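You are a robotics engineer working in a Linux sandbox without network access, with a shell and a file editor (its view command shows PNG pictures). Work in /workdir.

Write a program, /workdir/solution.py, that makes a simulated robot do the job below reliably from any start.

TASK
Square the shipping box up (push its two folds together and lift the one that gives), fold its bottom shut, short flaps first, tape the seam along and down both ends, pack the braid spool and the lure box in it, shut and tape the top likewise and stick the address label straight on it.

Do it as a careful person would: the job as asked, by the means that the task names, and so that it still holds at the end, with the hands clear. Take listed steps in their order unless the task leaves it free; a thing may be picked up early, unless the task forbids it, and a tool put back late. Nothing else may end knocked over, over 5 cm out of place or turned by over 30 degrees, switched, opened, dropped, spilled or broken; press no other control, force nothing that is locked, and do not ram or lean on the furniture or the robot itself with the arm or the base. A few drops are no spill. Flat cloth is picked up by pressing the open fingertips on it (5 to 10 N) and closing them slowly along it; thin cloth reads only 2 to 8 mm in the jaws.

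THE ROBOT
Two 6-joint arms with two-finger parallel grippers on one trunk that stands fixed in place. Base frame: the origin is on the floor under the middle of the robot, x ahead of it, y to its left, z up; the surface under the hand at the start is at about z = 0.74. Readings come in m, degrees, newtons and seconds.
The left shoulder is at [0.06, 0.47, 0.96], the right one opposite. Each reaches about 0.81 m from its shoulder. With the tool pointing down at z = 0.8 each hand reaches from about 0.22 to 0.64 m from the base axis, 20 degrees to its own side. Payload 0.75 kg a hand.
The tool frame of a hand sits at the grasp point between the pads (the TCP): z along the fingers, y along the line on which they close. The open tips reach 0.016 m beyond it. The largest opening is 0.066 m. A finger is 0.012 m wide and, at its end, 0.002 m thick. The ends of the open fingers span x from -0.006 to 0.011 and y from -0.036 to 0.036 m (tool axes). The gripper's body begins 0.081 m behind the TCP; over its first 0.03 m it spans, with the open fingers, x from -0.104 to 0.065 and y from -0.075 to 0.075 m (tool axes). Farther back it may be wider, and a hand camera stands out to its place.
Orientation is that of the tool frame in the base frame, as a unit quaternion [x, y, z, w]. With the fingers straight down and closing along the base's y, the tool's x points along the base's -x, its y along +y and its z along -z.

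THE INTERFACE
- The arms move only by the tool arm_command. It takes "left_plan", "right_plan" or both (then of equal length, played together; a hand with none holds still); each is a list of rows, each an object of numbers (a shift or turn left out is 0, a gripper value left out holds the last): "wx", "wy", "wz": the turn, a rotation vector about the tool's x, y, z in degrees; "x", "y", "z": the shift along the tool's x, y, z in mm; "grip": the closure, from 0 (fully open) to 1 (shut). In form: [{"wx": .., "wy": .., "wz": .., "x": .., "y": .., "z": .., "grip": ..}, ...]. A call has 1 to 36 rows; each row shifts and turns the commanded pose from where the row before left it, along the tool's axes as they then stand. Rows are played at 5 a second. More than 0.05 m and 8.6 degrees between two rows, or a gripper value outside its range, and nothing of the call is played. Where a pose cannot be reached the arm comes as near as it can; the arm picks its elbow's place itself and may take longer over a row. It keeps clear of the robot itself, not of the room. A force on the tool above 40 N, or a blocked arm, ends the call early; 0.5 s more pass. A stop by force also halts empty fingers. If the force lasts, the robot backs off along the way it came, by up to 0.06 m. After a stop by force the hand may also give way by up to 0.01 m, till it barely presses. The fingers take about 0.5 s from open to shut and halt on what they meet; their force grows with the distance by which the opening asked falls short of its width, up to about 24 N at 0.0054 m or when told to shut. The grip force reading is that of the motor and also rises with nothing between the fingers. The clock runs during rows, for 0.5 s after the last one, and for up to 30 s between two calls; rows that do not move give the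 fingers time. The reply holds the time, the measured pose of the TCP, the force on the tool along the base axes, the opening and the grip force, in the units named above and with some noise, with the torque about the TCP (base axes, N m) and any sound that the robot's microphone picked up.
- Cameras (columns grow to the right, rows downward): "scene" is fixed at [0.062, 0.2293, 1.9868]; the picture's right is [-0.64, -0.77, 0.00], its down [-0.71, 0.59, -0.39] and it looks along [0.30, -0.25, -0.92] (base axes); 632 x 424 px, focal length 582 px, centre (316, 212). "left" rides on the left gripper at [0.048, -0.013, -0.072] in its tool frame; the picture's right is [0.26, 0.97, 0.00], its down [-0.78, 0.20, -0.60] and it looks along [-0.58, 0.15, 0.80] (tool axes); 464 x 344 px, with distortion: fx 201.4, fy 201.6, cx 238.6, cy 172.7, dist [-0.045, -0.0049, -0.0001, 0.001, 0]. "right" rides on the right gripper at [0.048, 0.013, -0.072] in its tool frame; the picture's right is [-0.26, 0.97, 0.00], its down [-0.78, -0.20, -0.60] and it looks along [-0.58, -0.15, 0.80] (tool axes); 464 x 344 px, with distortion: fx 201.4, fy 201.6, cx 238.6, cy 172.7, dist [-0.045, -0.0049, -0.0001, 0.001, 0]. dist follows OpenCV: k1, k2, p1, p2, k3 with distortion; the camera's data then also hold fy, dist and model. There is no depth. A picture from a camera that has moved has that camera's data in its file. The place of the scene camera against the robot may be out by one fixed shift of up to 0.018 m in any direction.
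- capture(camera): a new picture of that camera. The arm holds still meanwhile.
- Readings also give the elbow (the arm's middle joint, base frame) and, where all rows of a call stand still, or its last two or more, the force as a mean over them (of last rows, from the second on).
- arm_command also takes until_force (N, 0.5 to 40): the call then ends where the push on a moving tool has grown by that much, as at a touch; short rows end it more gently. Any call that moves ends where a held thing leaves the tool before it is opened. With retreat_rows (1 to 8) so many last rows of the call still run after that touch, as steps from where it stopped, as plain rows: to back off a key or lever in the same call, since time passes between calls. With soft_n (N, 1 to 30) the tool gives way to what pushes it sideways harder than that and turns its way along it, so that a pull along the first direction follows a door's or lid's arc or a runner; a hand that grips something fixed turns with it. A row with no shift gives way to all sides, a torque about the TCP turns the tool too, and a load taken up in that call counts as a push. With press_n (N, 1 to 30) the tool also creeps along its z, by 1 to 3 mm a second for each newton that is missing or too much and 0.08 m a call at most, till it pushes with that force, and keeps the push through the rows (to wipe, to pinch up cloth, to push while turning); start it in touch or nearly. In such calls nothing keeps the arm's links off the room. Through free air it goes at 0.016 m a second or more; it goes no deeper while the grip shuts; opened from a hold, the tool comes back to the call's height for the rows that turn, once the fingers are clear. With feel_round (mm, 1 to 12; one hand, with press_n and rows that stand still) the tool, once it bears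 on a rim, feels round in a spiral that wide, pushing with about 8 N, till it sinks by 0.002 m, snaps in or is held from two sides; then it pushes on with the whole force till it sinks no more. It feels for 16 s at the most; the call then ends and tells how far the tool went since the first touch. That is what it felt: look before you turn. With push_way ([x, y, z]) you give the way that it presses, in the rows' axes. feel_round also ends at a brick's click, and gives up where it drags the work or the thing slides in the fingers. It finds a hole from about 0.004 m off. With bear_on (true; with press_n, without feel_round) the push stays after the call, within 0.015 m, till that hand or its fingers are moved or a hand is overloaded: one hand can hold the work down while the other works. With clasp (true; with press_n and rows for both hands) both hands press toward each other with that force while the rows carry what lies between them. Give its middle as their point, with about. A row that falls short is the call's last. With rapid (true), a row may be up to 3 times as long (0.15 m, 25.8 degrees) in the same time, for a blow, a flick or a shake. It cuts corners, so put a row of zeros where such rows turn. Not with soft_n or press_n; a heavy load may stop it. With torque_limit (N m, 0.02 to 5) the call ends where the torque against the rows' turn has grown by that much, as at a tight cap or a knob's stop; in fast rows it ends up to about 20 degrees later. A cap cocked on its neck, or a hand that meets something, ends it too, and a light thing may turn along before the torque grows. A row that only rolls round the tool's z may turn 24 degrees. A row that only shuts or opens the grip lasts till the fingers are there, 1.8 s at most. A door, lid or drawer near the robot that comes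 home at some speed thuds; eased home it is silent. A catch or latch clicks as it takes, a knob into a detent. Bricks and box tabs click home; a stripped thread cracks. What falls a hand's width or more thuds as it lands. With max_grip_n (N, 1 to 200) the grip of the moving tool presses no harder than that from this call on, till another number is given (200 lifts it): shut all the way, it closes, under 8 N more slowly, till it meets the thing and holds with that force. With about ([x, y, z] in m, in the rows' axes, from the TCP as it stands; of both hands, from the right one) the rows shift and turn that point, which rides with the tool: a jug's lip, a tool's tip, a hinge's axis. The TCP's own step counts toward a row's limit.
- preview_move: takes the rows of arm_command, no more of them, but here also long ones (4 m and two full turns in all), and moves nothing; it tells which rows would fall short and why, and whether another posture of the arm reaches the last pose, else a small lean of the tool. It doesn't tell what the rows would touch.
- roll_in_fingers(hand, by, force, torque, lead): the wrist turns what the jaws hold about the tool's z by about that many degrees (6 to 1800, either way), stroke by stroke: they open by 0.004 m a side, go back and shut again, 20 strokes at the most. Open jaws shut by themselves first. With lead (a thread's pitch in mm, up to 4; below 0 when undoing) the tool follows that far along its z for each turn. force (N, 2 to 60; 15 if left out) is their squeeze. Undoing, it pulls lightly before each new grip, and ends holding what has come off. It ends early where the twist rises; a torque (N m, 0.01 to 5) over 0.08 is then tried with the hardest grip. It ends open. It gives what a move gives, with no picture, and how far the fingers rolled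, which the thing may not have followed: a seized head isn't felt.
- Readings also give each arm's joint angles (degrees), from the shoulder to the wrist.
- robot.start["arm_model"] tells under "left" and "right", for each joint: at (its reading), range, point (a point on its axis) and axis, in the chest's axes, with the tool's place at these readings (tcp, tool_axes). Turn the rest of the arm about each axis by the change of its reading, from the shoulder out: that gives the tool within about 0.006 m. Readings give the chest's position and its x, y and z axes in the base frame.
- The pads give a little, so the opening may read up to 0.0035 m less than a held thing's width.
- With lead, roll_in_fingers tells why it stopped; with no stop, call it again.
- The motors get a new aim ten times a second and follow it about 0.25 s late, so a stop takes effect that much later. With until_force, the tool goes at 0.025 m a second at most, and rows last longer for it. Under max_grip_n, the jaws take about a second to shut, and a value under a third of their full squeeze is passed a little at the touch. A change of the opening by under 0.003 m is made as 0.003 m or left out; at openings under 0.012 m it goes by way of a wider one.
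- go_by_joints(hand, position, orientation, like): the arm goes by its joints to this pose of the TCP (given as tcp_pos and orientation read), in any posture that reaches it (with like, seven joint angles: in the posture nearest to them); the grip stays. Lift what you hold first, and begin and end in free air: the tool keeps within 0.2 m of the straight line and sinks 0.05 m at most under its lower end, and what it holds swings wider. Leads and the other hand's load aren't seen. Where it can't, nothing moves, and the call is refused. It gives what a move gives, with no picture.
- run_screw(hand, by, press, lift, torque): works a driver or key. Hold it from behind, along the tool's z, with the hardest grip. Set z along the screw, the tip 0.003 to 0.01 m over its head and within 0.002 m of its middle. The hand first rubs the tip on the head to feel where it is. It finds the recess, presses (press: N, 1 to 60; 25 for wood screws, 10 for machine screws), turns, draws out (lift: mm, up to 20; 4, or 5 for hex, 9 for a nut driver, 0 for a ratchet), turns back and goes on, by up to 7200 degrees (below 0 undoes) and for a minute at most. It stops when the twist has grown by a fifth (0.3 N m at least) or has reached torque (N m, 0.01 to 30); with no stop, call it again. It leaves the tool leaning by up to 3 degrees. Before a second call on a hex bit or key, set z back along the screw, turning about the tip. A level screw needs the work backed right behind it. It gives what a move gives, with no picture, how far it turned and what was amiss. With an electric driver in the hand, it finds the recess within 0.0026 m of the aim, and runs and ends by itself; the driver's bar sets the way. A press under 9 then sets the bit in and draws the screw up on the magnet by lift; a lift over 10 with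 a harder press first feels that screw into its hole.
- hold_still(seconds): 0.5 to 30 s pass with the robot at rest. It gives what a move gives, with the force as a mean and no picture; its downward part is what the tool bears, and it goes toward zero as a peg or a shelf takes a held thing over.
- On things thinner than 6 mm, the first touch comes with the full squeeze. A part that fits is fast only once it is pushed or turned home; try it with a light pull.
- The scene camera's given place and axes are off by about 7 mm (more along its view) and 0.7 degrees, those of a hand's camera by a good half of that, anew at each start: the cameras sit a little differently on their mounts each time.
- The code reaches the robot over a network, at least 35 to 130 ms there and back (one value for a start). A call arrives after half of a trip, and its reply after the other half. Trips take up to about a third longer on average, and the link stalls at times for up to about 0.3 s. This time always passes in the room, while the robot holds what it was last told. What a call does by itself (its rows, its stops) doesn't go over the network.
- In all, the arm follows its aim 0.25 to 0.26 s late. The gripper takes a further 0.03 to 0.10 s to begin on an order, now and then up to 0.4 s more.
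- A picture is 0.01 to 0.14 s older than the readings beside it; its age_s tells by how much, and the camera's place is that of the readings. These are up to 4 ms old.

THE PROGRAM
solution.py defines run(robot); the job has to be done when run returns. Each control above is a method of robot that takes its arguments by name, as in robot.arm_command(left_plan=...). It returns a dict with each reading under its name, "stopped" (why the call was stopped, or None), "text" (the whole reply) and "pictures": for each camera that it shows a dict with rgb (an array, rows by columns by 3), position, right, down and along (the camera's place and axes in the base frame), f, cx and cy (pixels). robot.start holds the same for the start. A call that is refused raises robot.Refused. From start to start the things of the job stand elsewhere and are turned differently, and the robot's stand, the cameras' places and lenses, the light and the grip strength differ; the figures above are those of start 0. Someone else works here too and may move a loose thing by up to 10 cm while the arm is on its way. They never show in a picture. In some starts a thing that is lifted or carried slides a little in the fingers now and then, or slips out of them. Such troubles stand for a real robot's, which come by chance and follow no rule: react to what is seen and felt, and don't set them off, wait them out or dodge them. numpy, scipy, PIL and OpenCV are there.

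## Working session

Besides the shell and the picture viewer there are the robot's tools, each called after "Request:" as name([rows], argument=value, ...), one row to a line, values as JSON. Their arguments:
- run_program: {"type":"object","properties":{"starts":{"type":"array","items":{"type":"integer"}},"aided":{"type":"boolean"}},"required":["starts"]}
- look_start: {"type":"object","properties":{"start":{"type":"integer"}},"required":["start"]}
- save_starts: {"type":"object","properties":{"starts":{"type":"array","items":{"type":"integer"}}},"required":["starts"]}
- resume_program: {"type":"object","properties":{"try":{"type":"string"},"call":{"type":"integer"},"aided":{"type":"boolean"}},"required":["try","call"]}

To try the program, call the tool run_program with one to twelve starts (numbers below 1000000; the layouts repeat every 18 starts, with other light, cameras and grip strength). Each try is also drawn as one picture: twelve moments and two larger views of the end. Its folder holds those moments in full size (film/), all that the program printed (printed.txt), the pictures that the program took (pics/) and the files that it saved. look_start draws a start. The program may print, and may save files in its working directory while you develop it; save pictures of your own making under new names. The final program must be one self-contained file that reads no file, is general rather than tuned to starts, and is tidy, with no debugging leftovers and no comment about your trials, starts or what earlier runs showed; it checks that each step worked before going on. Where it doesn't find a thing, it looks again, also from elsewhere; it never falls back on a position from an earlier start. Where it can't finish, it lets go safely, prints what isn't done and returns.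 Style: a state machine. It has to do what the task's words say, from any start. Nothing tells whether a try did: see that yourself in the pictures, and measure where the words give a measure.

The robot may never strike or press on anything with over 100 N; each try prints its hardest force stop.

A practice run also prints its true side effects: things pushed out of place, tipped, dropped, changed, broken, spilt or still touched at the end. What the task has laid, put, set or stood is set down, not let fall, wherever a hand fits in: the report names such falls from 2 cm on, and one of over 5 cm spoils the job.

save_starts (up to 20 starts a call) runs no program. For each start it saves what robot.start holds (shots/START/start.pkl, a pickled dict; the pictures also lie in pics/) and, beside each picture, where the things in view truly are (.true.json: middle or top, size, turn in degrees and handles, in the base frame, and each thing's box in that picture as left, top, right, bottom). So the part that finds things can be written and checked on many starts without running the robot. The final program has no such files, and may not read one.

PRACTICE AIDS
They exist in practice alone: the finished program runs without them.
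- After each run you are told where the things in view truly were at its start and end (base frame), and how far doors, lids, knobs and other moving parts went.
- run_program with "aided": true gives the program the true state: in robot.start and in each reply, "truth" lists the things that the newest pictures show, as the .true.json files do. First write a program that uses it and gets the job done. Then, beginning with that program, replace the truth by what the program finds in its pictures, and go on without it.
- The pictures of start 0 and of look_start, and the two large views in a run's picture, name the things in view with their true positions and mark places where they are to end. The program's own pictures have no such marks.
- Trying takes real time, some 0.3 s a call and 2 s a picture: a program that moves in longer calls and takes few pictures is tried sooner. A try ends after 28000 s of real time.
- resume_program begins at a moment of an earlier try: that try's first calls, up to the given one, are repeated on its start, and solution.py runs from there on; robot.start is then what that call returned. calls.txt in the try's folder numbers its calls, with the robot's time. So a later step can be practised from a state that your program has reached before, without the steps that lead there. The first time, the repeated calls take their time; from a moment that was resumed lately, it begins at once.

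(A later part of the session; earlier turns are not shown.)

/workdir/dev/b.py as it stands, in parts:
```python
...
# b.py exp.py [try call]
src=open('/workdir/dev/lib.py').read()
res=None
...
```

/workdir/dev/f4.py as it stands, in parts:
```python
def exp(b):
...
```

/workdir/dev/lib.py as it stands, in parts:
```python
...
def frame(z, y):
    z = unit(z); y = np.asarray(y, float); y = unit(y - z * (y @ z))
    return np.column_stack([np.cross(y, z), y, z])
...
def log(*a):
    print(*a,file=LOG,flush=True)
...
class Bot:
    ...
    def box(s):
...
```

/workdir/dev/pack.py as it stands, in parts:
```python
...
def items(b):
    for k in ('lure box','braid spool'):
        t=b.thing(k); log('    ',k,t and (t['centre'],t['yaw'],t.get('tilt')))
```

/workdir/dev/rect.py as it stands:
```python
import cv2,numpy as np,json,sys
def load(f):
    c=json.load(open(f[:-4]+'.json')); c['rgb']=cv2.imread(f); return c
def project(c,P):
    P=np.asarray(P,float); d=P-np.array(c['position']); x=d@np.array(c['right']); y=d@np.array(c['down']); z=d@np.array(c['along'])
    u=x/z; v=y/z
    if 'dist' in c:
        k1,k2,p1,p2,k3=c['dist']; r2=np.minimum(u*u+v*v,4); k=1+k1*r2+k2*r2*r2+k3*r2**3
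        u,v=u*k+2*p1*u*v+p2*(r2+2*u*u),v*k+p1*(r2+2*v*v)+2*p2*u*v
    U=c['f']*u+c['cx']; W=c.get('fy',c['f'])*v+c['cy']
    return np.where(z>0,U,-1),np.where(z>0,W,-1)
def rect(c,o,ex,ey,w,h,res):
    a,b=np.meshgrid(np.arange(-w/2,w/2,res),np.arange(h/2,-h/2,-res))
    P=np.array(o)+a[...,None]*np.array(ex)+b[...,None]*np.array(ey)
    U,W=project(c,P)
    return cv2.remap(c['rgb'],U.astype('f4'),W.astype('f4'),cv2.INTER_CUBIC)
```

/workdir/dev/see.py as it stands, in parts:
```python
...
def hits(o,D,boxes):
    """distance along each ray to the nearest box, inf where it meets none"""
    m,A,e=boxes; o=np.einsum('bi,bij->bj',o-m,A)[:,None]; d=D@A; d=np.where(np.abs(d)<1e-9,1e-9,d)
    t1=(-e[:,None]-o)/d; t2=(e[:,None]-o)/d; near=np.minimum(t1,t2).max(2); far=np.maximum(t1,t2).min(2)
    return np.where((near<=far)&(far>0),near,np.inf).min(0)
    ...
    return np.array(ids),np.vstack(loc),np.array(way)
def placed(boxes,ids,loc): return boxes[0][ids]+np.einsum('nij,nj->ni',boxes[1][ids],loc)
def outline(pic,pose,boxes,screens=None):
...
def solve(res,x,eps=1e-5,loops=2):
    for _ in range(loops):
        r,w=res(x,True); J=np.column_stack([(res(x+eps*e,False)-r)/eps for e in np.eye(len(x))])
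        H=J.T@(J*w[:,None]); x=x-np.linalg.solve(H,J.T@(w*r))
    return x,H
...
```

View /tmp/a.png

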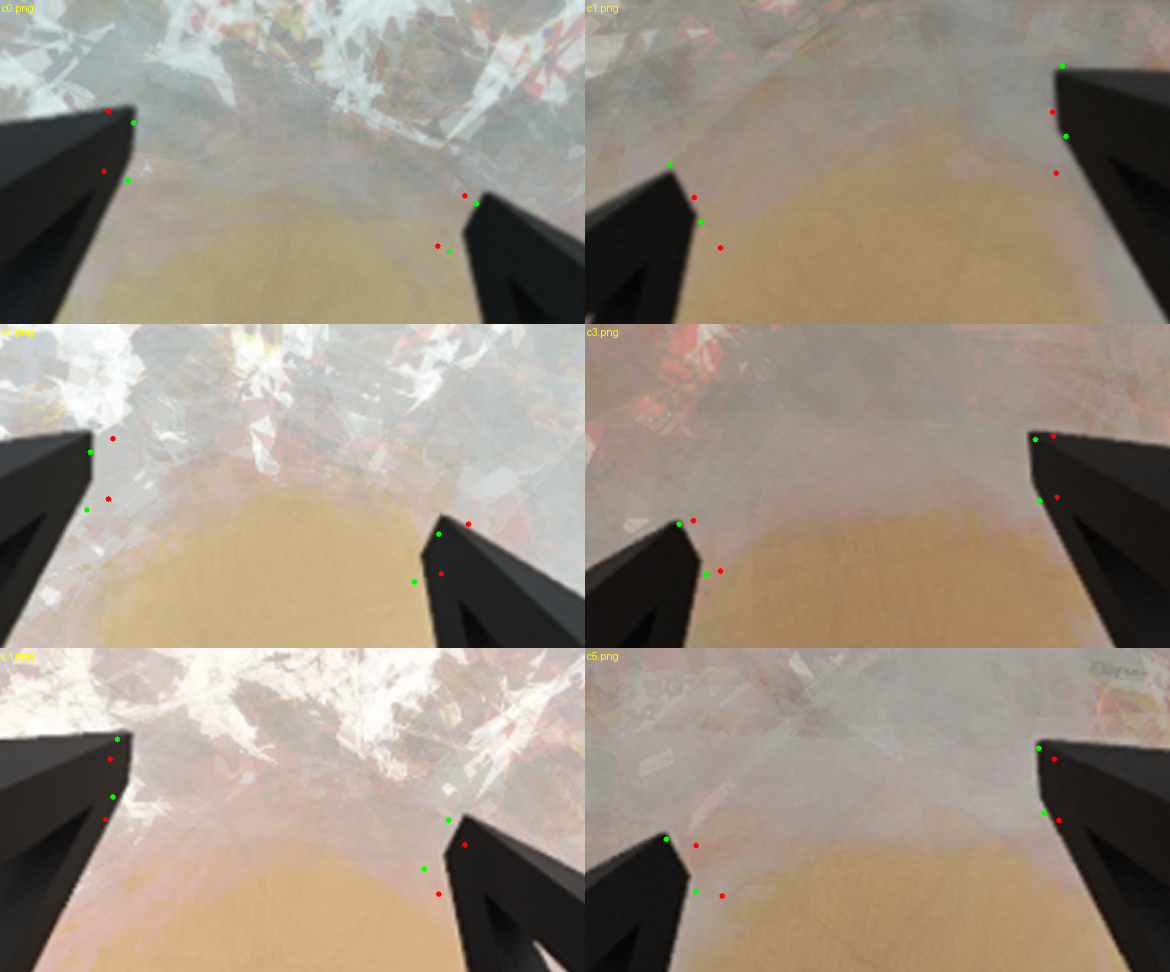

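```bash
mkdir -p /workdir/src; cd /workdir/src; cat > a_core.py <<'E'
"""Squares a flat shipping box, tapes its bottom, packs it, tapes its top and labels it.

The program first calibrates both arms and all cameras on the flat box. From then on it works in
one true frame, finds things by fitting their outlines in the pictures, and runs a state machine
in which every state checks its result before it names the next one.
"""
import itertools
import math

import cv2
import numpy as np
from scipy.spatial.transform import Rotation

# ---------------------------------------------------------------------------------- geometry

X, Y, Z = np.eye(3)
TABLE = 0.74
HANDS = ('left', 'right')


class Trouble(Exception):
    """A step cannot be carried out."""


def V(*values):
    return np.array(values, float)


def unit(v):
    return np.asarray(v, float) / np.linalg.norm(v)


def sind(degrees):
    return math.sin(math.radians(degrees))


def cosd(degrees):
    return math.cos(math.radians(degrees))


def heading(v):
    return math.degrees(math.atan2(v[1], v[0]))


def wrap(degrees, period=360):
    return (degrees + period / 2) % period - period / 2


def turn(vector):
    """The rotation matrix of a rotation vector in degrees."""
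    return cv2.Rodrigues(np.radians(np.asarray(vector, float)))[0]


def rot(axis, degrees):
    return turn(unit(axis) * degrees)


def turn_of(R):
    return np.degrees(Rotation.from_matrix(R).as_rotvec())


def frame_y(z, y):
    """Axes with the given z, and y as near to the given one as that allows."""
    z = unit(z)
    y = unit(y - z * (y @ z))
    return np.column_stack([np.cross(y, z), y, z])


def frame_x(z, x):
    """Axes with the given z, and x as near to the given one as that allows."""
    z = unit(z)
    x = unit(x - z * (x @ z))
    return np.column_stack([x, np.cross(z, x), z])


DOWN = frame_y(-Z, Y)
TIP = V(0, 0, 0.016)


def lean(toward, degrees, R=DOWN):
    """The tool axes R with the wrist leaning toward a level direction."""
    return rot(np.cross(Z, toward), degrees) @ R


def at(point, R, offset=TIP):
    """The tool pose that puts the fingertips (or another point of the tool) on a point."""
    return point - R @ offset, R


def shifted(pose, by):
    return pose[0] + by, pose[1]


def backed(pose, by):
    return shifted(pose, -by * pose[1][:, 2])


def blend(a, b, part):
    return a[0] + (b[0] - a[0]) * part, a[1] @ turn(turn_of(a[1].T @ b[1]) * part)


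def steps_between(a, b, shift, angle):
    return max(1, math.ceil(np.linalg.norm(b[0] - a[0]) / shift),
               math.ceil(np.linalg.norm(turn_of(a[1].T @ b[1])) / angle))


def line(a, b, n):
    return [blend(a, b, k / n) for k in range(1, n + 1)]


def chain(start, poses, shift=0.03, angle=6.0):
    path = []
    for pose in poses:
        path += line(start, pose, steps_between(start, pose, shift, angle))
        start = pose
    return path


# -------------------------------------------------------------------------------- kinematics

SHOULDER = {'left': V(0.06, 0.47, 0.96), 'right': V(0.06, -0.47, 0.96)}
READING_SIGN = {'left': V(-1, 1, 1, -1, 1, -1), 'right': np.ones(6)}
UPPER_ARM, FOREARM, HAND, ELBOW_KINK, REACH = 0.3059, 0.300, 0.1998, 11.31, 0.598
LOW, HIGH = V(-175, -104, 2, -175, -105, -175), V(175, 70, 178, 175, 126, 175)


def fk(hand, q):
    """The TCP, the tool's axes, the elbow and the wrist at the joint angles q."""
    waist = turn(Z * q[0])
    elbow = SHOULDER[hand] + waist @ turn(Y * (q[1] + ELBOW_KINK)) @ Z * UPPER_ARM
    fore = waist @ turn(Y * (q[1] + q[2]))
    wrist = elbow + fore @ Z * FOREARM
    R = fore @ turn(Z * q[3]) @ turn(Y * q[4]) @ turn(Z * q[5])
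    return wrist + R @ Z * HAND, R, elbow, wrist


def stretch(hand, pose):
    return np.linalg.norm(pose[0] - HAND * pose[1][:, 2] - SHOULDER[hand])


def ik(hand, pose, near=None):
    """The joint angles that come nearest to a pose; of the two wrists, the one like `near`."""
    w = pose[0] - HAND * pose[1][:, 2] - SHOULDER[hand]
    d = np.clip(np.linalg.norm(w), 0.06, UPPER_ARM + FOREARM - 0.001)
    bend = 180 - math.degrees(math.acos((UPPER_ARM ** 2 + FOREARM ** 2 - d * d) / (2 * UPPER_ARM * FOREARM)))
    raised = math.degrees(math.atan2(math.hypot(w[0], w[1]), w[2])
                          - math.acos((UPPER_ARM ** 2 + d * d - FOREARM ** 2) / (2 * UPPER_ARM * d)))
    M = (turn(Z * heading(w)) @ turn(Y * (raised + bend))).T @ pose[1]
    roll, pitch = heading(M[:, 2]), math.degrees(math.acos(np.clip(M[2, 2], -1, 1)))
    twist = heading((-M[2, 0], M[2, 1]))
    arm = [heading(w), raised - ELBOW_KINK, bend + ELBOW_KINK]
    both = V(*arm, roll, pitch, twist), V(*arm, wrap(roll + 180), -pitch, wrap(twist + 180))
    return both[0] if near is None else min(both, key=lambda q: np.abs(q - near).sum())


def margin(hand, pose):
    """Roughly how many degrees are left to the nearest limit of the arm at this pose."""
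    q = ik(hand, pose)
    return min(np.min(q - LOW), np.min(HIGH - q), (REACH - stretch(hand, pose)) * 300)


def jacobian(hand, q):
    p, R, elbow, wrist = fk(hand, q)
    waist = turn(Z * q[0])
    fore = waist @ turn(Y * (q[1] + q[2]))
    axes = np.array([Z, waist @ Y, waist @ Y, fore @ Z, fore @ turn(Z * q[3]) @ Y, R @ Z])
    points = np.array([SHOULDER[hand], SHOULDER[hand], elbow, wrist, wrist, wrist])
    return np.vstack([np.cross(axes, p - points).T, axes.T])


def slab(x0, x1, y0, y1, z0, z1):
    """A block as its middle, axes and half sizes."""
    return V(x0 + x1, y0 + y1, z0 + z1) / 2, np.eye(3), V(x1 - x0, y1 - y0, z1 - z0) / 2


def rod(a, b, radius):
    along = unit(b - a)
    return (a + b) / 2, frame_y(along, X if abs(along[0]) < 0.9 else Y), V(radius, radius, np.linalg.norm(b - a) / 2)


def blocks(slabs, p=np.zeros(3), R=np.eye(3)):
    """Blocks given in the frame (p, R), as three arrays in the outer frame."""
    middles, axes, halves = (np.array(column) for column in zip(*slabs))
    return p + middles @ R.T, R @ axes, halves


def joined(*groups):
    return tuple(np.concatenate(column) for column in zip(*groups))


def finger_slabs(opening):
    slabs = [slab(-0.03, 0.03, -0.08, 0.08, -0.11, -0.078)]
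    for side, (z0, z1, thick, wide) in itertools.product((1, -1), (
            (-0.01, 0.019, 0.009, 0.012), (-0.035, -0.01, 0.018, 0.02), (-0.08, -0.035, 0.04, 0.027))):
        slabs.append(slab(-wide, wide, *sorted((side * (opening / 2 - 0.003), side * (opening / 2 + thick))), z0, z1))
    return slabs


BODY_SLABS = [slab(0.03, 0.075, -0.035, 0.035, -0.11, -0.065), slab(-0.115, -0.03, -0.035, 0.035, -0.155, -0.1),
              slab(-0.045, 0.045, -0.045, 0.045, -0.23, -0.11)]
HAND_POINTS = np.array([(0, 0.036, 0.016), (0, -0.036, 0.016), (0, 0.075, -0.09), (0, -0.075, -0.09),
                        (0.07, 0, -0.07), (0.07, 0, -0.105), (-0.11, 0, -0.105), (-0.11, 0, -0.15), (0, 0, -0.2)])


def hand_points(pose):
    return pose[0] + HAND_POINTS @ pose[1].T


# ------------------------------------------------------------------------------------ motion

STIFFNESS = V(43, 265, 227, 78, 37, 10.4)       # N m per radian of each joint
FRICTION_LAG = V(0.3, 0.55, 0.5, 0.3, 0.15, 0.3)  # degrees by which each joint trails its aim
MOST_LOAD = V(7, 0.5, 0.5, 7, 3, 0)
WRENCH_STEP = V(1, 1, 2, 0.25, 0.25, 0.25)


class Arm:
    """Turns the true poses that are wanted of one arm into the poses to command.

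    The command leads the wanted pose by the arm's calibration, its sag, its friction, and the
    give of its soft joints under the force that the hand is to exert.
    """

    def __init__(self, hand):
        self.hand = hand
        self.zero, self.base = np.zeros(6), np.zeros(3)
        self.way, self.bias, self.load, self.load_goal, self.wrench, self.wrench_goal = np.zeros((6, 6))
        self.q = self.want = self.command = None

    def true_pose(self, q):
        p, R = fk(self.hand, q)[:2]
        return p + self.base, R

    def joints(self, pose, near=None):
        return ik(self.hand, shifted(pose, -self.base), near)

    def sag(self, q):
        p, _, elbow, wrist = fk(self.hand, q)
        out = turn(Z * q[0]) @ X
        upper, fore, tool = (elbow - SHOULDER[self.hand]) @ out, (wrist - elbow) @ out, (p - wrist) @ out
        return V(0, 0.4 - 3.2 * upper - 3.0 * fore - 1.3 * tool, -0.55, 0, -0.17 - 2.3 * tool, 0)

    def aim(self, pose):
        q = self.joints(pose, self.q)
        self.way = np.clip(self.way + (q - self.q) / 0.3, -1, 1)
        self.load = self.load + np.clip(self.load_goal - self.load, -0.7, 0.7)
        self.wrench = self.wrench + np.clip(self.wrench_goal - self.wrench, -WRENCH_STEP, WRENCH_STEP)
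        give = np.degrees(jacobian(self.hand, q).T @ self.wrench / STIFFNESS)
        motor = q - self.zero + give + self.sag(q) + FRICTION_LAG * self.way + self.bias + self.load
        motor = np.clip(motor, np.maximum(LOW + 1.5, V(-180, -180, ELBOW_KINK + 9, -180, -180, -180)), HIGH - 1.5)
        self.q, self.want, self.command = q, pose, fk(self.hand, motor)[:2]
        return self.command


class Blocked(Trouble):
    """A move was cut short."""


class Body:
    """The two arms, moved along paths of true poses."""

    def __init__(self, robot):
        self.robot, self.last, self.heard = robot, robot.start, []
        self.arms = {hand: Arm(hand) for hand in HANDS}
        for hand, arm in self.arms.items():
            arm.q, arm.want = self.joints(hand), self.pose(hand)
            arm.command = arm.want

    def call(self, name, **arguments):
        reply = getattr(self.robot, name)(**arguments)
        if 'left_tcp_pos' in reply:
            self.last = reply
        self.heard += [row for row in reply['text'].split('\n') if 'heard' in row]
        return reply

    def read_pose(self, hand):
        return np.array(self.last[hand + '_tcp_pos']), Rotation.from_quat(self.last[hand + '_orientation']).as_matrix()

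    def read_joints(self, hand):
        rough = np.delete(self.last[hand + '_joint angles'], 2) * READING_SIGN[hand]
        q = ik(hand, self.read_pose(hand), rough)
        return q if abs(q[4]) > 5 else rough

    def joints(self, hand):
        return self.read_joints(hand) + self.arms[hand].zero

    def pose(self, hand):
        return self.arms[hand].true_pose(self.joints(hand))

    def want(self, hand):
        return self.arms[hand].want

    def lag(self, hand):
        """Where the hand is, from where it is wanted."""
        return self.pose(hand)[0] - self.want(hand)[0]

    def opening(self, hand):
        return self.last[hand + '_gripper_width']

    def outline(self, seen_by):
        """Blocks round all of the robot that can hide things from a camera."""
        groups = []
        for hand in HANDS:
            _, _, elbow, wrist = fk(hand, self.joints(hand))
            own = hand == seen_by
            groups.append(blocks(finger_slabs(self.opening(hand)) + BODY_SLABS * (not own), *self.pose(hand)))
            groups.append(blocks([rod(SHOULDER[hand], elbow, 0.045), rod(elbow, wrist, 0.04)]))
        return joined(*groups)

    def reset(self, hand, pose=None):
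        """Goes through free air to a pose by the joints, which also renews the commanded pose."""
        arm = self.arms[hand]
        pose = pose or self.pose(hand)
        arm.bias, arm.load, arm.load_goal, arm.wrench, arm.wrench_goal = np.zeros((5, 6))
        arm.q = arm.joints(pose)
        p, R = arm.aim(pose)
        self.call('go_by_joints', hand=hand, position=p.tolist(), orientation=Rotation.from_matrix(R).as_quat().tolist(),
                  like=np.insert(arm.q * READING_SIGN[hand], 2, 0).tolist())

    def play(self, grip=None, max_grip_n=None, **paths):
        """Plays a path for one or both hands; `grip` gives a hand one closure, or one for each pose."""
        n = max(map(len, paths.values()))
        rows = {hand: [] for hand in paths}
        for i in range(n):
            legs = {hand: (self.want(hand), path[min(i, len(path) - 1)]) for hand, path in paths.items()}
            parts = max(steps_between(*leg, 0.034, 6.2) for leg in legs.values())
            for part in range(1, parts + 1):
                aims = {hand: (self.arms[hand].command, self.arms[hand].aim(blend(*leg, part / parts)))
                        for hand, leg in legs.items()}
                count = max(steps_between(*pair, 0.048, 8.4) for pair in aims.values())
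                for hand, pair in aims.items():
                    poses = [pair[0]] + line(*pair, count)
                    for (p0, R0), (p1, R1) in zip(poses, poses[1:]):
                        values = np.r_[R0.T @ (p1 - p0) * 1000, turn_of(R0.T @ R1)].tolist()
                        row = dict(zip(('x', 'y', 'z', 'wx', 'wy', 'wz'), values))
                        if grip and hand in grip:
                            row['grip'] = float(np.broadcast_to(grip[hand], n)[i])
                        rows[hand].append(row)
        extra = {'max_grip_n': max_grip_n} if max_grip_n else {}
        for first in range(0, max(map(len, rows.values())), 36):
            reply = self.call('arm_command', **{hand + '_plan': plan[first:first + 36] for hand, plan in rows.items()}, **extra)
            if reply['stopped'] or 'out of reach' in reply['text']:
                for hand in paths:
                    arm = self.arms[hand]
                    arm.q, arm.want, arm.command = self.joints(hand), self.pose(hand), self.read_pose(hand)
                raise Blocked(reply['stopped'] or 'a pose was out of reach')

    def move(self, step=0.03, rows=1, grip=None, max_grip_n=None, **goals):
        """Takes one or both hands straight to their goals."""
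        for hand in grip or {}:
            goals.setdefault(hand, self.want(hand))
        n = max(rows, *(steps_between(self.want(hand), goal, step, 6.0) for hand, goal in goals.items()))
        self.play(grip, max_grip_n, **{hand: line(self.want(hand), goal, n) for hand, goal in goals.items()})

    def shift(self, step=0.03, **shifts):
        self.move(step, **{hand: shifted(self.want(hand), by) for hand, by in shifts.items()})

    def grip(self, force=None, **closures):
        self.move(rows=6 if force else 4, grip=closures, max_grip_n=force)

    def joint_path(self, hand, goal, floor):
        """A path that is straight in the joints, raised where the hand would sink below the floor."""
        arm = self.arms[hand]
        q0, q1 = arm.q, arm.joints(goal)
        n = math.ceil(np.linalg.norm(q1 - q0) / 6) + 1
        path = [arm.true_pose(q0 + (q1 - q0) * k / n) for k in range(n + 1)]
        lowest = np.array([hand_points(pose)[:, 2].min() for pose in path])
        floors = np.minimum(floor, np.linspace(lowest[0], lowest[-1], n + 1))
        return [shifted(pose, Z * lift) for pose, lift in zip(path, np.maximum(floors - lowest, 0))][1:]

    def swing(self, floor=1.0, grip=None, **goals):
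        """Takes one or both hands through free air to their goals, whatever turn that needs."""
        self.play(grip, **{hand: self.joint_path(hand, goal, floor) for hand, goal in goals.items()})

    def settle(self, *hands, within=0.0015):
        """Takes out what is left between the wanted and the measured poses, in free air."""
        for _ in range(2):
            off = [hand for hand in hands if np.linalg.norm(self.lag(hand)) > within]
            for hand in off:
                arm = self.arms[hand]
                error = np.clip(arm.q - self.joints(hand), -1.0, 1.0)
                error *= np.abs(error) > 0.08
                arm.way = np.where(error != 0, np.sign(error), arm.way)
                arm.bias = np.clip(arm.bias + 0.5 * error, -1.0, 1.0)
            if off:
                self.play(**{hand: [self.want(hand)] * 2 for hand in off})

    def track(self, every=3, **paths):
        """Plays paths against a side load, which it learns on the way from the joints' give."""
        for first in range(0, max(map(len, paths.values())), every):
            self.play(**{hand: path[first:first + every] or path[-1:] for hand, path in paths.items()})
            for hand in paths:
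                arm = self.arms[hand]
                arm.load_goal = np.clip(arm.load + 0.9 * (arm.q - self.joints(hand)), -MOST_LOAD, MOST_LOAD)

    def exert(self, hand, *forces):
        """From the next move on the hand exerts these forces, each given with its offset from the TCP."""
        self.arms[hand].wrench_goal = sum((np.r_[f, np.cross(offset, f)] for f, offset in forces), np.zeros(6))

    def press(self, hand, force):
        self.exert(hand, (force, np.zeros(3)))

    def relax(self, *hands):
        for hand in hands:
            self.arms[hand].load_goal, self.arms[hand].wrench_goal = np.zeros((2, 6))

    def wait(self, seconds):
        self.call('hold_still', seconds=seconds)
E
cat > b_see.py <<'E'


# ------------------------------------------------------------------------------------ vision

class Picture:
    """An undistorted, white-balanced picture with its camera's pose and maps of its colours."""

    def __init__(self, camera, data, tint=None):
        self.camera, self.f, self.centre = camera, float(data['f']), V(data['cx'], data['cy'])
        rgb = np.asarray(data['rgb'])
        if data.get('dist') is not None:
            def lens(fy):
                return np.array([[self.f, 0, data['cx']], [0, fy, data['cy']], [0, 0, 1]])
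            rgb = cv2.undistort(rgb, lens(data.get('fy', self.f)), np.array(data['dist'], float), None, lens(self.f))
        self.size = V(rgb.shape[1], rgb.shape[0])
        u, _, vt = np.linalg.svd(np.column_stack([data['right'], data['down'], data['along']]))
        self.pose = np.array(data['position'], float), u @ vt
        smooth = cv2.GaussianBlur(rgb.astype('f4'), (0, 0), 0.7)
        self.tint = self.grey_tint(smooth) if tint is None else tint
        self.rgb = smooth * self.tint
        self.screens, self.maps = None, {}

    @staticmethod
    def grey_tint(rgb):
        pixels = rgb[::2, ::2].reshape(-1, 3)
        pixels = pixels[(pixels.min(1) > 50) & (pixels.max(1) < 245)]
        casts, cast = np.log(pixels[:, [0, 2]] / pixels[:, [1]]), np.zeros(2)
        for radius in (0.22, 0.12, 0.06):
            near = np.linalg.norm(casts - cast, axis=1) < radius
            if near.any():
                cast = np.median(casts[near], 0)
        return np.exp(-V(cast[0], 0, cast[1])).astype('f4')

    def colour(self, name):
        """How much each pixel is of a colour, from 0 to 1."""
        if name not in self.maps:
            r, g, b = cv2.split(self.rgb)
            warm, red = (r - b) / (r + b + 14), (r - g) / (r + g + 14)
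            self.maps[name] = np.clip({
                'card': lambda: warm / 0.2 * (r > g),
                'orange': lambda: np.minimum((red - 0.08) / 0.1, (g - b) / (r - b + 10) * 8 - 0.5),
                'red': lambda: np.minimum(red / 0.25, 2 - (g - b) / (np.abs(r - b) + 10) * 7),
                'white': lambda: np.minimum(b, r) / 200,
            }[name](), 0, 1).astype('f4')
        return self.maps[name]

    def sample(self, image, pixels):
        flat = np.nan_to_num(pixels).reshape(-1, 2).astype('f4')
        flat = np.pad(flat, ((0, -len(flat) % 1024), (0, 0))).reshape(-1, 1024, 2)
        if not len(flat):
            return np.zeros(pixels.shape[:-1] + image.shape[2:])
        values = cv2.remap(image, flat, None, cv2.INTER_LINEAR, borderMode=cv2.BORDER_REPLICATE)
        return values.reshape(-1, *image.shape[2:])[:pixels.size // 2].reshape(pixels.shape[:-1] + image.shape[2:])

    def depth(self, points):
        return (points - self.pose[0]) @ self.pose[1][:, 2]

    def project(self, points):
        local = (points - self.pose[0]) @ self.pose[1]
        return self.centre + self.f * local[..., :2] / np.maximum(local[..., 2:], 1e-3)

    def inside(self, pixels):
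        return ((pixels > 4) & (pixels < self.size - 5)).all(-1)

    def hits(self, pixels, solids):
        """The depth of the nearest block behind each pixel, inf where there is none."""
        middles, axes, halves = solids
        rays = np.column_stack([(pixels - self.centre) / self.f, np.ones(len(pixels))]) @ self.pose[1].T
        start = np.einsum('bi,bij->bj', self.pose[0] - middles, axes)[:, None]
        way = rays @ axes
        way = np.where(np.abs(way) < 1e-9, 1e-9, way)
        t0, t1 = (-halves[:, None] - start) / way, (halves[:, None] - start) / way
        near, far = np.minimum(t0, t1).max(2), np.maximum(t0, t1).min(2)
        return np.where((near <= far) & (far > 0), near, np.inf).min(0)

    def shows(self, points):
        """Which points lie in the picture and are not hidden by the robot."""
        pixels, depth = self.project(points), self.depth(points)
        return self.inside(pixels) & (depth > 0.03) & (self.hits(pixels, self.screens) > depth - 0.002)

    def edges(self, colour, pixels, normals, reach):
        """Where the colour ends along each normal, and whether it ends there clearly."""
        offsets = np.arange(-reach - 3, reach + 3.1, 0.5)
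        values = self.sample(self.colour(colour), pixels[:, None] + offsets[:, None] * normals[:, None])
        total = np.cumsum(np.pad(values, ((0, 0), (1, 0))), 1)
        drop = (2 * total[:, 6:-6] - total[:, :-12] - total[:, 12:]) / 6
        offsets = offsets[5:-6] + 0.25
        rows = np.arange(len(pixels))
        best = np.clip(np.argmax(drop - 0.25 * (offsets / reach) ** 2, 1), 1, len(offsets) - 2)
        before, peak, after = (drop[rows, best + k] for k in (-1, 0, 1))
        fine = np.clip(0.5 * (before - after) / np.minimum(before - 2 * peak + after, -1e-6), -1, 1)
        return pixels + (offsets[best] + 0.5 * fine)[:, None] * normals, peak > 0.3


class Shape:
    """A thing of one colour. `build` makes its blocks from a vector of values; of the blocks
    named in `discs` only the ellipse in their x-y plane counts."""

    def __init__(self, colour, build, discs=(), pitch=0.012):
        self.colour, self.build, self.discs, self.pitch = colour, build, discs, pitch

    def edge_points(self, solids):
        """Points on all edges: the block of each, its place in that block and the edge's direction."""
        ids, places, ways = [], [], []
        for i, half in enumerate(solids[2]):
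            if i in self.discs:
                angles = np.linspace(0, 2 * math.pi, 32, endpoint=False)
                ring = np.column_stack([np.cos(angles), np.sin(angles), 0 * angles])
                found = [(ring * half, np.cross(Z, ring))]
            else:
                found = []
                for axis, s1, s2 in itertools.product(np.flatnonzero(half > 0.005), (-1, 1), (-1, 1)):
                    t = np.linspace(-1, 1, int(2 * half[axis] / self.pitch) + 3)[1:-1]
                    place = np.roll(np.column_stack([t, 0 * t + s1, 0 * t + s2]), axis, 1)
                    found.append((place * half, np.tile(np.eye(3)[axis], (len(t), 1))))
            for place, way in found:
                ids += [i] * len(place)
                places.append(place)
                ways.append(way)
        return np.array(ids), np.vstack(places), np.vstack(ways)

    @staticmethod
    def points(solids, ids, places):
        return solids[0][ids] + np.einsum('nij,nj->ni', solids[1][ids], places)

    def outline(self, picture, values):
        """The points of the outline that a picture shows, with their pixels and outward normals."""
        solids = self.build(values)
        ids, places, ways = self.edge_points(solids)
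        keep = picture.shows(self.points(solids, ids, places))
        ids, places, ways = ids[keep], places[keep], ways[keep]
        pixels = picture.project(self.points(solids, ids, places))
        along = picture.project(self.points(solids, ids, places + 1e-4 * ways)) - pixels
        normals = along[:, ::-1] * V(1, -1) / (np.linalg.norm(along, axis=1, keepdims=True) + 1e-12)
        round_ = np.isin(ids, self.discs)
        inward = picture.project(self.points(solids, ids, places * 0.9)) - pixels
        flat = tuple(np.delete(column, self.discs, 0) for column in solids)

        def free(distance):
            if not len(flat[0]):
                return np.ones(len(ids), bool)
            return np.isinf(picture.hits(pixels + distance * normals, flat))
        ahead, behind = free(0.05), free(-0.05)
        normals[np.where(round_, (inward * normals).sum(1) > 0, behind)] *= -1
        keep = free(2) & free(5) & (round_ | ((ahead != behind) & ~free(-2) & ~free(-4)))
        return ids[keep], places[keep], pixels[keep], normals[keep]

    def fit(self, pictures, values, spread, reaches=(12, 6, 3, 3), adjust=None, extra=None):
        """Fits the values to the pictures, each held near its guess by its spread (0 fixes it).

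        `adjust` sets the pictures' poses from the values, and `extra` adds residuals in pixels.
        Gives the values, the share of the outline that lies on an edge, and the values' spreads.
        """
        guess, spread = np.array(values, float), np.array(spread, float)
        free, z = np.flatnonzero(spread), np.zeros(np.count_nonzero(spread))

        def unpack(z):
            x = guess.copy()
            x[free] += z * spread[free]
            if adjust:
                adjust(x)
            return x

        def residuals(z):
            x = unpack(z)
            solids = self.build(x)
            parts = [((picture.project(self.points(solids, ids, places)) - found) * normals).sum(1)
                     for picture, ids, places, found, normals in matches]
            return np.concatenate(parts + ([extra(x)] if extra else []))

        for reach in reaches:
            x, matches, total = unpack(z), [], 0
            for picture in pictures:
                ids, places, pixels, normals = self.outline(picture, x)
                found, clear = picture.edges(self.colour, pixels, normals, reach)
                matches.append((picture, ids[clear], places[clear], found[clear], normals[clear]))
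                total += len(ids)
            r = residuals(z)
            J = np.column_stack([(residuals(z + 1e-3 * e) - r) / 1e-3 for e in np.eye(len(z))])
            z0 = z
            for _ in range(5):
                now = r + J @ (z - z0)
                weights = 1 / (1 + (now / (reach / 4)) ** 2) / (0.6 + reach / 8) ** 2
                information = J.T @ (J * weights[:, None]) + np.eye(len(z))
                z = z - np.linalg.solve(information, J.T @ (weights * now) + z)
        share = np.count_nonzero(np.abs(residuals(z)) < 1.5) / max(total, 20)
        spread[free] *= np.sqrt(np.diag(np.linalg.inv(information)))
        return unpack(z), share, spread

    def search(self, pictures, values, shift, yaw, step=0.008, band=0.006):
        """Tries the thing at places and turns round a guess (values 0, 1 and 3), and gives the best
        one with the contrast across its outline."""
        values = np.array(values, float)
        grid = np.arange(-shift, shift + 1e-6, step)
        moves = np.array([(dx, dy, 0) for dx in grid for dy in grid])
        best = -1, values
        for turned in np.arange(-yaw, yaw + 1e-6, 5):
            x = values.copy()
            x[3] += turned
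            score, count = np.zeros(len(moves)), np.zeros(len(moves))
            for picture in pictures:
                hidden = picture.hidden()
                screens, picture.screens = picture.screens, blocks([slab(0, 0, 0, 0, -9, -9)])
                size, picture.size, picture.centre = picture.size, picture.size + 600, picture.centre + 300
                ids, places, _, normals = self.outline(picture, x)
                picture.screens, picture.size, picture.centre = screens, size, picture.centre - 300
                some = slice(None, None, len(ids) // 60 + 1)
                points = self.points(self.build(x), ids[some], places[some]) + moves[:, None]
                pixels = picture.project(points)
                across = normals[some] * (band * picture.f / np.maximum(picture.depth(points), 0.05))[..., None]
                seen = picture.inside(pixels) & (picture.sample(hidden, pixels) < 0.5)
                colour = picture.colour(self.colour)
                score += ((picture.sample(colour, pixels - across) - picture.sample(colour, pixels + across)) * seen).sum(1)
                count += seen.sum(1)
            score /= np.maximum(count, 0.7 * count.max() + 10)
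            if score.max() > best[0]:
                x[:2] += moves[score.argmax(), :2]
                best = score.max(), x
        return best[1], best[0]
E
cat > /workdir/dev/t.py <<'E'
import sys; sys.path.insert(0,'/workdir/dev')
from rect import *
import json
ims=[]
for s in range(18):
    c=load(f'/workdir/shots/{s}/pics/000_scene.png'); im=rect(c,(0.47,-0.1,0.74),(0,-1,0),(1,0,0),1.1,0.7,0.003)
    for x in (0.2,0.3,0.6,0.65): cv2.line(im,(0,int((0.82-x)/0.003)),(400,int((0.82-x)/0.003)),(0,0,255),1)
    for y in (0,-0.3): cv2.line(im,(int((0.45-y)/0.003),0),(int((0.45-y)/0.003),300),(0,0,255),1)
    cv2.putText(im,str(s),(5,20),0,0.7,(0,255,255),2); ims.append(im)
ims+=[ims[0]*0]*2
cv2.imwrite('/tmp/a.png',np.vstack([np.hstack(ims[i:i+5]) for i in range(0,20,5)]))
E
python3 /workdir/dev/t.py
```

```text
(no output)
```

View /tmp/a.png

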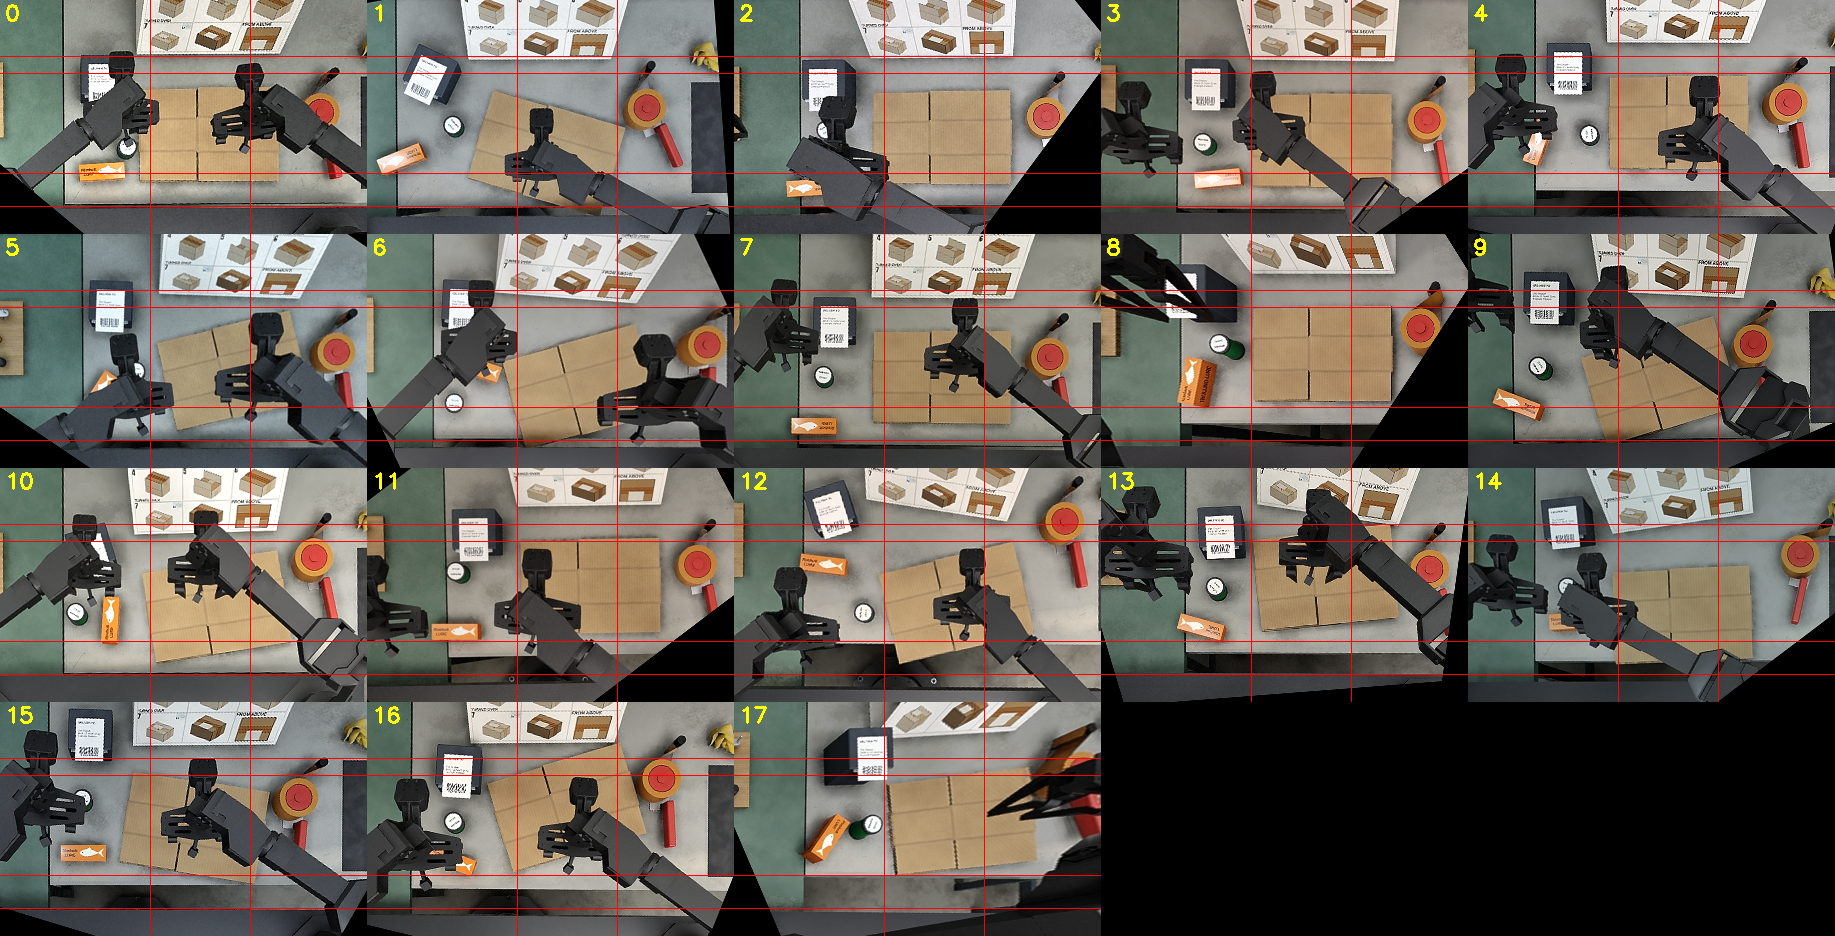

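```bash
cd /workdir/src; python3 - <<'E'
s=open('b_see.py').read()
s=s.replace('''    def edges(self, colour''','''    def hidden(self):
        """A map of the pixels that the robot covers."""
        if 'hidden' not in self.maps:
            columns, rows = np.meshgrid(np.arange(3, self.size[0], 6), np.arange(3, self.size[1], 6))
            covered = np.isfinite(self.hits(np.column_stack([columns.ravel(), rows.ravel()]), self.screens))
            self.maps['hidden'] = cv2.resize(covered.reshape(rows.shape).astype('f4'), self.rgb.shape[1::-1])
        return self.maps['hidden']

    def edges(self, colour''')
s=s.replace('''    def outline(self, picture, values):
        """The points of the outline that a picture shows, with their pixels and outward normals."""''','''    def outline(self, picture, values, whole=False):
        """The points of the outline that a picture shows (or all), with their pixels and outward normals."""''')
s=s.replace('''        keep = picture.shows(self.points(solids, ids, places))
''','''        points = self.points(solids, ids, places)
        keep = picture.depth(points) > 0.05 if whole else picture.shows(points)
''')
s=s.replace('''                hidden = picture.hidden()
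                screens, picture.screens = picture.screens, blocks([slab(0, 0, 0, 0, -9, -9)])
                size, picture.size, picture.centre = picture.size, picture.size + 600, picture.centre + 300
                ids, places, _, normals = self.outline(picture, x)
                picture.screens, picture.size, picture.centre = screens, size, picture.centre - 300
''','''                ids, places, _, normals = self.outline(picture, x, whole=True)
''').replace("picture.sample(hidden, pixels)","picture.sample(picture.hidden(), pixels)")
s+='''

FLAT = np.eye(3)
BOTTOM_UP = np.column_stack([-Z, X, -Y])
TOP_UP = np.column_stack([Z, -X, -Y])
FRONT, LEFT, BACK, RIGHT = range(4)
BOTTOM, TOP = 0, 4


class Box:
    """The shipping box: the middle of its walls, its axes, its corner angle and its flaps' angles.

    Its x runs from the bottom to the top, its y along the front wall, its z toward the back wall.
    """

    def __init__(self, middle, axes, corner=90.0, flaps=np.zeros(8)):
        self.middle, self.axes, self.corner, self.flaps = np.array(middle, float), axes, corner, np.array(flaps, float)

    def values(self):
        return np.r_[self.middle, 0, 0, 0, self.corner, self.flaps]

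    def changed(self, x):
        return Box(x[:3], turn((x[4], x[5], 0)) @ rot(Z, x[3]) @ self.axes, x[6], x[7:15])

    def shape(self):
        return Shape('card', lambda x: self.changed(x).panels())

    def side(self):
        """From the front wall to the back wall, in the box's axes."""
        return 0.17 * V(0, -cosd(self.corner), sind(self.corner))

    def panels(self):
        a, d = V(0, -0.12, 0) - self.side() / 2, V(0, 0.12, 0) - self.side() / 2
        ring, slabs = [a, d, -a, -d, a], []
        for wall in range(4):
            length = (0.24, 0.17)[wall % 2]
            along = (ring[wall + 1] - ring[wall]) / length
            inward = V(0, -along[2], along[1])
            middle = (ring[wall] + ring[wall + 1]) / 2 - 0.002 * inward
            slabs.append((middle, np.array([X, along, inward]).T, (0.0505, length / 2, 0.002)))
            for end, up in ((BOTTOM, -X), (TOP, X)):
                c, s = cosd(self.flaps[end + wall]), sind(self.flaps[end + wall])
                out = c * up + s * inward
                slabs.append((middle + (0.051, 0.047)[wall % 2] * up + 0.0425 * out,
                              np.array([out, along, c * inward - s * up]).T, (0.0425, length / 2 - 0.003, 0.002)))
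        return blocks(slabs, self.middle, self.axes)

    def yaw(self):
        return wrap(heading(self.axes[:, 1]), 180)

    def rim(self):
        """Of the standing box: the middle of its upper rim, and axes along the seam, to the front and up."""
        return self.middle + 0.051 * Z, rot(Z, self.yaw())

    def on_front(self, x, y, z=0.0):
        """A point from the middle of the front wall's inner face."""
        return self.middle + self.axes @ (V(x, y, z) - self.side() / 2)

    def on_back(self, x, y, z=0.0):
        """A point from the middle of the back wall's inner face."""
        return self.middle + self.axes @ (V(x, y, z) + self.side() / 2)


class Eyes:
    """Takes pictures and gives them their true poses."""

    ARM_SPREAD = V(1, 0.5, 0.5, 3, 3, 3, 0.004, 0.004, 0.003, 0.005, 0.005, 0.005, 0.3, 0.3, 0.3)
    SCENE_SPREAD = V(0.012, 0.012, 0.015, 0.7, 0.7, 0.7)
    FINGERTIPS = np.array([(0.006, -0.033, 0.016), (0.006, 0.033, 0.016)])

    def __init__(self, body):
        self.body, self.tints = body, {}
        self.errors = {'scene': np.zeros(6), 'left': np.zeros(15), 'right': np.zeros(15)}

    def take(self, *cameras):
        pictures = []
        for camera in cameras:
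            picture = Picture(camera, self.body.call('capture', camera=camera)['pictures'][camera], self.tints.get(camera))
            self.tints[camera], picture.given = picture.tint, picture.pose
            if camera in HANDS:
                p, R = self.body.read_pose(camera)
                picture.q, picture.given = self.body.read_joints(camera), (R.T @ (picture.pose[0] - p), R.T @ picture.pose[1])
            picture.screens = self.body.outline(camera)
            self.place(picture, self.errors[camera])
            pictures.append(picture)
        return pictures

    @staticmethod
    def place(picture, error):
        """Sets a picture's pose by its camera's errors; for a hand's camera those of the joints and the base come first."""
        p, R = picture.given[0] + error[-6:-3], turn(error[-3:]) @ picture.given[1]
        if picture.camera in HANDS:
            tcp, tool = fk(picture.camera, picture.q + error[:6])[:2]
            picture.tool = tcp + error[6:9], tool
            p, R = picture.tool[0] + tool @ p, tool @ R
        picture.pose = p, R

    def fingertips(self, pictures):
        """The pixels of the two open fingertips, which stay dark in all pictures of a hand's camera."""
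        first = pictures[0]
        light = np.percentile([picture.rgb.max(2) for picture in pictures], 80, axis=0)
        pixels = []
        for side, (u, v) in zip((1, -1), first.project(first.tool[0] + self.FINGERTIPS @ first.tool[1].T).astype(int)):
            window = cv2.resize(light[v - 30:v + 30, u - 30:u + 30], None, fx=4, fy=4)
            rows, columns = np.nonzero(window < 0.5 * (np.percentile(window, 5) + np.percentile(window, 80)))
            tip = np.argmax(side * columns - 1.2 * rows)
            pixels.append((u - 30.4 + columns[tip] / 4, v - 30.4 + rows[tip] / 4))
        return np.array(pixels)

    def calibrate(self, pictures, box):
        """Fits the errors of both arms and all cameras, and the flat box, to pictures of that box."""
        parts = {'scene': slice(15, 21), 'left': slice(21, 36), 'right': slice(36, 51)}
        own = {hand: [picture for picture in pictures if picture.camera == hand] for hand in HANDS}
        tips = {hand: self.fingertips(own[hand]) for hand in HANDS}

        def adjust(x):
            for picture in pictures:
                self.place(picture, x[parts[picture.camera]])

        def tip_residuals(_):
            views = [own[hand][0] for hand in HANDS]
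            return np.ravel([view.project(view.tool[0] + self.FINGERTIPS @ view.tool[1].T) - tips[view.camera] for view in views])

        spread = np.r_[0.02, 0.02, 0, 3, np.zeros(11), self.SCENE_SPREAD, self.ARM_SPREAD, self.ARM_SPREAD]
        x, share, _ = box.shape().fit(pictures, np.r_[box.values(), np.zeros(36)], spread, (32, 24, 16, 8, 4, 3, 3),
                                      adjust, tip_residuals)
        self.errors = {camera: x[part] for camera, part in parts.items()}
        return box.changed(x), share
'''
open('b_see.py','w').write(s)
E
cat > /workdir/dev/src.py <<'E'
import glob,pickle,time,sys,json
exec(''.join(open(f).read() for f in sorted(glob.glob('/workdir/src/[a-z]_*.py'))))
np.set_printoptions(suppress=True,linewidth=200)
class Fake:
    """replays one reading and picture"""
    def __init__(s,rd): s.start=rd
    def capture(s,camera): return dict(s.rd,text='',pictures={camera:s.pic})
def replay(data,body=None,eyes=None):
    f=Fake(data[0][2]); body=body or Body(f); body.robot=f; eyes=eyes or Eyes(body); pics=[]
    for cam,p,rd,*_ in data: f.rd,f.pic=rd,p; pics+=eyes.take(cam)
    return body,eyes,pics
def show(pic,shape,x,name,scale=1,reach=3):
    im=cv2.resize(np.clip(pic.rgb[...,::-1],0,255).astype('u1'),None,fx=scale,fy=scale)
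    ids,pl,uv,n=shape.outline(pic,x); hit,ok=pic.edges(shape.colour,uv,n,reach); ok=ok&(np.linalg.norm(hit-uv,axis=1)<1.5)
    for a,o in zip(uv,ok): cv2.circle(im,tuple(int(v) for v in (a+.5)*scale),1+(scale>1),(0,255,0) if o else (0,0,255),-1)
    cv2.imwrite(name,im)
E
cd /workdir/dev; cat > t.py <<'E'
from src import *
for s in ('0','16','4'):
    c,B,data=pickle.load(open(f'/workdir/runs/067_start{s}/cal.pkl','rb')); true=Box(c+B@V(0,-0.085,0.007),B,2)
    body,eyes,pics=replay(data); t0=time.time()
    g=Box((0.42,-0.17,0.747),FLAT,2); x,sc=g.shape().search(pics[:1],g.values(),0.16,30); g=g.changed(x); print('search',((g.middle-true.middle)*1000).round(),g.yaw(),sc,time.time()-t0)
    tips={h:eyes.fingertips([p for p in pics if p.camera==h]) for h in HANDS}; t0=time.time()
    T=Eyes.FINGERTIPS; Eyes.fingertips0=Eyes.fingertips
    box,share=eyes.calibrate(pics,g); print(s,((box.middle-true.middle)*1000).round(1),box.yaw()-heading(B[:,1]),share,time.time()-t0)
    for k,e in eyes.errors.items(): print('  ',k,(e*np.where(np.abs(np.r_[Eyes.ARM_SPREAD][-len(e):])<0.1,1000,1)).round(1))
    for h in HANDS:
        v=[p for p in pics if p.camera==h][0]; print('   tips',(v.project(v.tool[0]+T@v.tool[1].T)-tips[h]).round(1).ravel())
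E
python3 t.py
```

```text
search [12.  5.  0.] -90.0 0.6195713996887207 0.2934229373931885
0 [9.5 4.2 0. ] -179.99298763367568 0.9891018414130026 4.8925440311431885
   scene [ 2.8 -4.1 -8.9 -0.1  0.3 -0.1]
   left [-0.  -0.   0.   0.   0.  -0.2 -1.5  0.2  0.4  0.  -0.3  0.  -0.  -0.1 -0. ]
   right [-0.2 -0.  -0.   0.   0.  -0.6  1.6  0.5  0.2 -0.5 -0.3  0.5 -0.1  0.   0. ]
   tips [-8.6  1.4 -6.6  0.8]
   tips [ 7.2  8.6 -0.8 14.1]
search [12.  9.  0.] -75.0 0.6915085132305439 0.2636547088623047
16 [10.  7.  0.] -181.64790298906934 0.9539498315237739 5.047253370285034
   scene [ 2.2 -3.2 -4.6 -0.2  0.4  0. ]
   left [-0.  -0.   0.  -0.  -0.   0.  -0.9  3.   0.3  0.2  0.3 -0.1 -0.  -0.1 -0. ]
   right [-0.3  0.  -0.   0.   0.   0.3  0.9 -2.2  0.4 -0.1  0.3  0.1 -0.1  0.   0. ]
   tips [8.  2.1 9.3 2.6]
   tips [ 4.3 -0.1  7.6  1.2]
search [ 2. -3.  0.] -90.0 0.8830150604248047 0.26700448989868164
4 [ 1.1 -3.   0. ] -0.0035488480871208594 0.9781126659490491 5.024103879928589
   scene [ 2.8 -1.1 -2.2 -0.   0.3  0.1]
   left [ 0.1 -0.   0.1 -0.   0.  -0.   0.6 -0.5 -0.1 -0.1 -0.  -1.1  0.1 -0.  -0. ]
   right [ 0.1 -0.   0.  -0.   0.   0.1 -0.8  0.7  0.3 -0.3  0.2  0.2  0.   0.   0. ]
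   tips [-6.3  8.8 -0.3  9.7]
   tips [10.4  4.   5.5  6.3]
```

```bash
cd /workdir/dev; cat > t2.py <<'E'
from src import *
c,B,data=pickle.load(open(f'/workdir/runs/067_start4/cal.pkl','rb')); true=Box(c+B@V(0,-0.085,0.007),B,2)
body,eyes,pics=replay(data[:3]); p=pics[1]; print(len(true.shape().outline(p,true.values())[0]),p.hidden().mean(),p.pose[0],data[1][1]['position'])
for i in range(len(p.screens[0])): print(i,p.hits(V(230,100)[None],tuple(x[i:i+1] for x in p.screens)),end=' ')
print(body.joints('left'),data[1][2]['left_joint angles'])
E
python3 t2.py
```

```text
52 0.4053322 [ 0.2633 -0.1158  1.1206] [ 0.2633 -0.1158  1.1206]
0 [inf] 1 [inf] 2 [inf] 3 [inf] 4 [inf] 5 [inf] 6 [inf] 7 [inf] 8 [inf] 9 [inf] 10 [inf] 11 [inf] 12 [inf] 13 [inf] 14 [inf] 15 [inf] 16 [inf] 17 [inf] 18 [inf] 19 [inf] 20 [inf] [-48.83786672  37.1595338   58.73149685 -21.65471504  92.34161545  12.14496807] [81.0, 40.1, 0.0, 61.3, -86.1, 54.6, -101.1]
```

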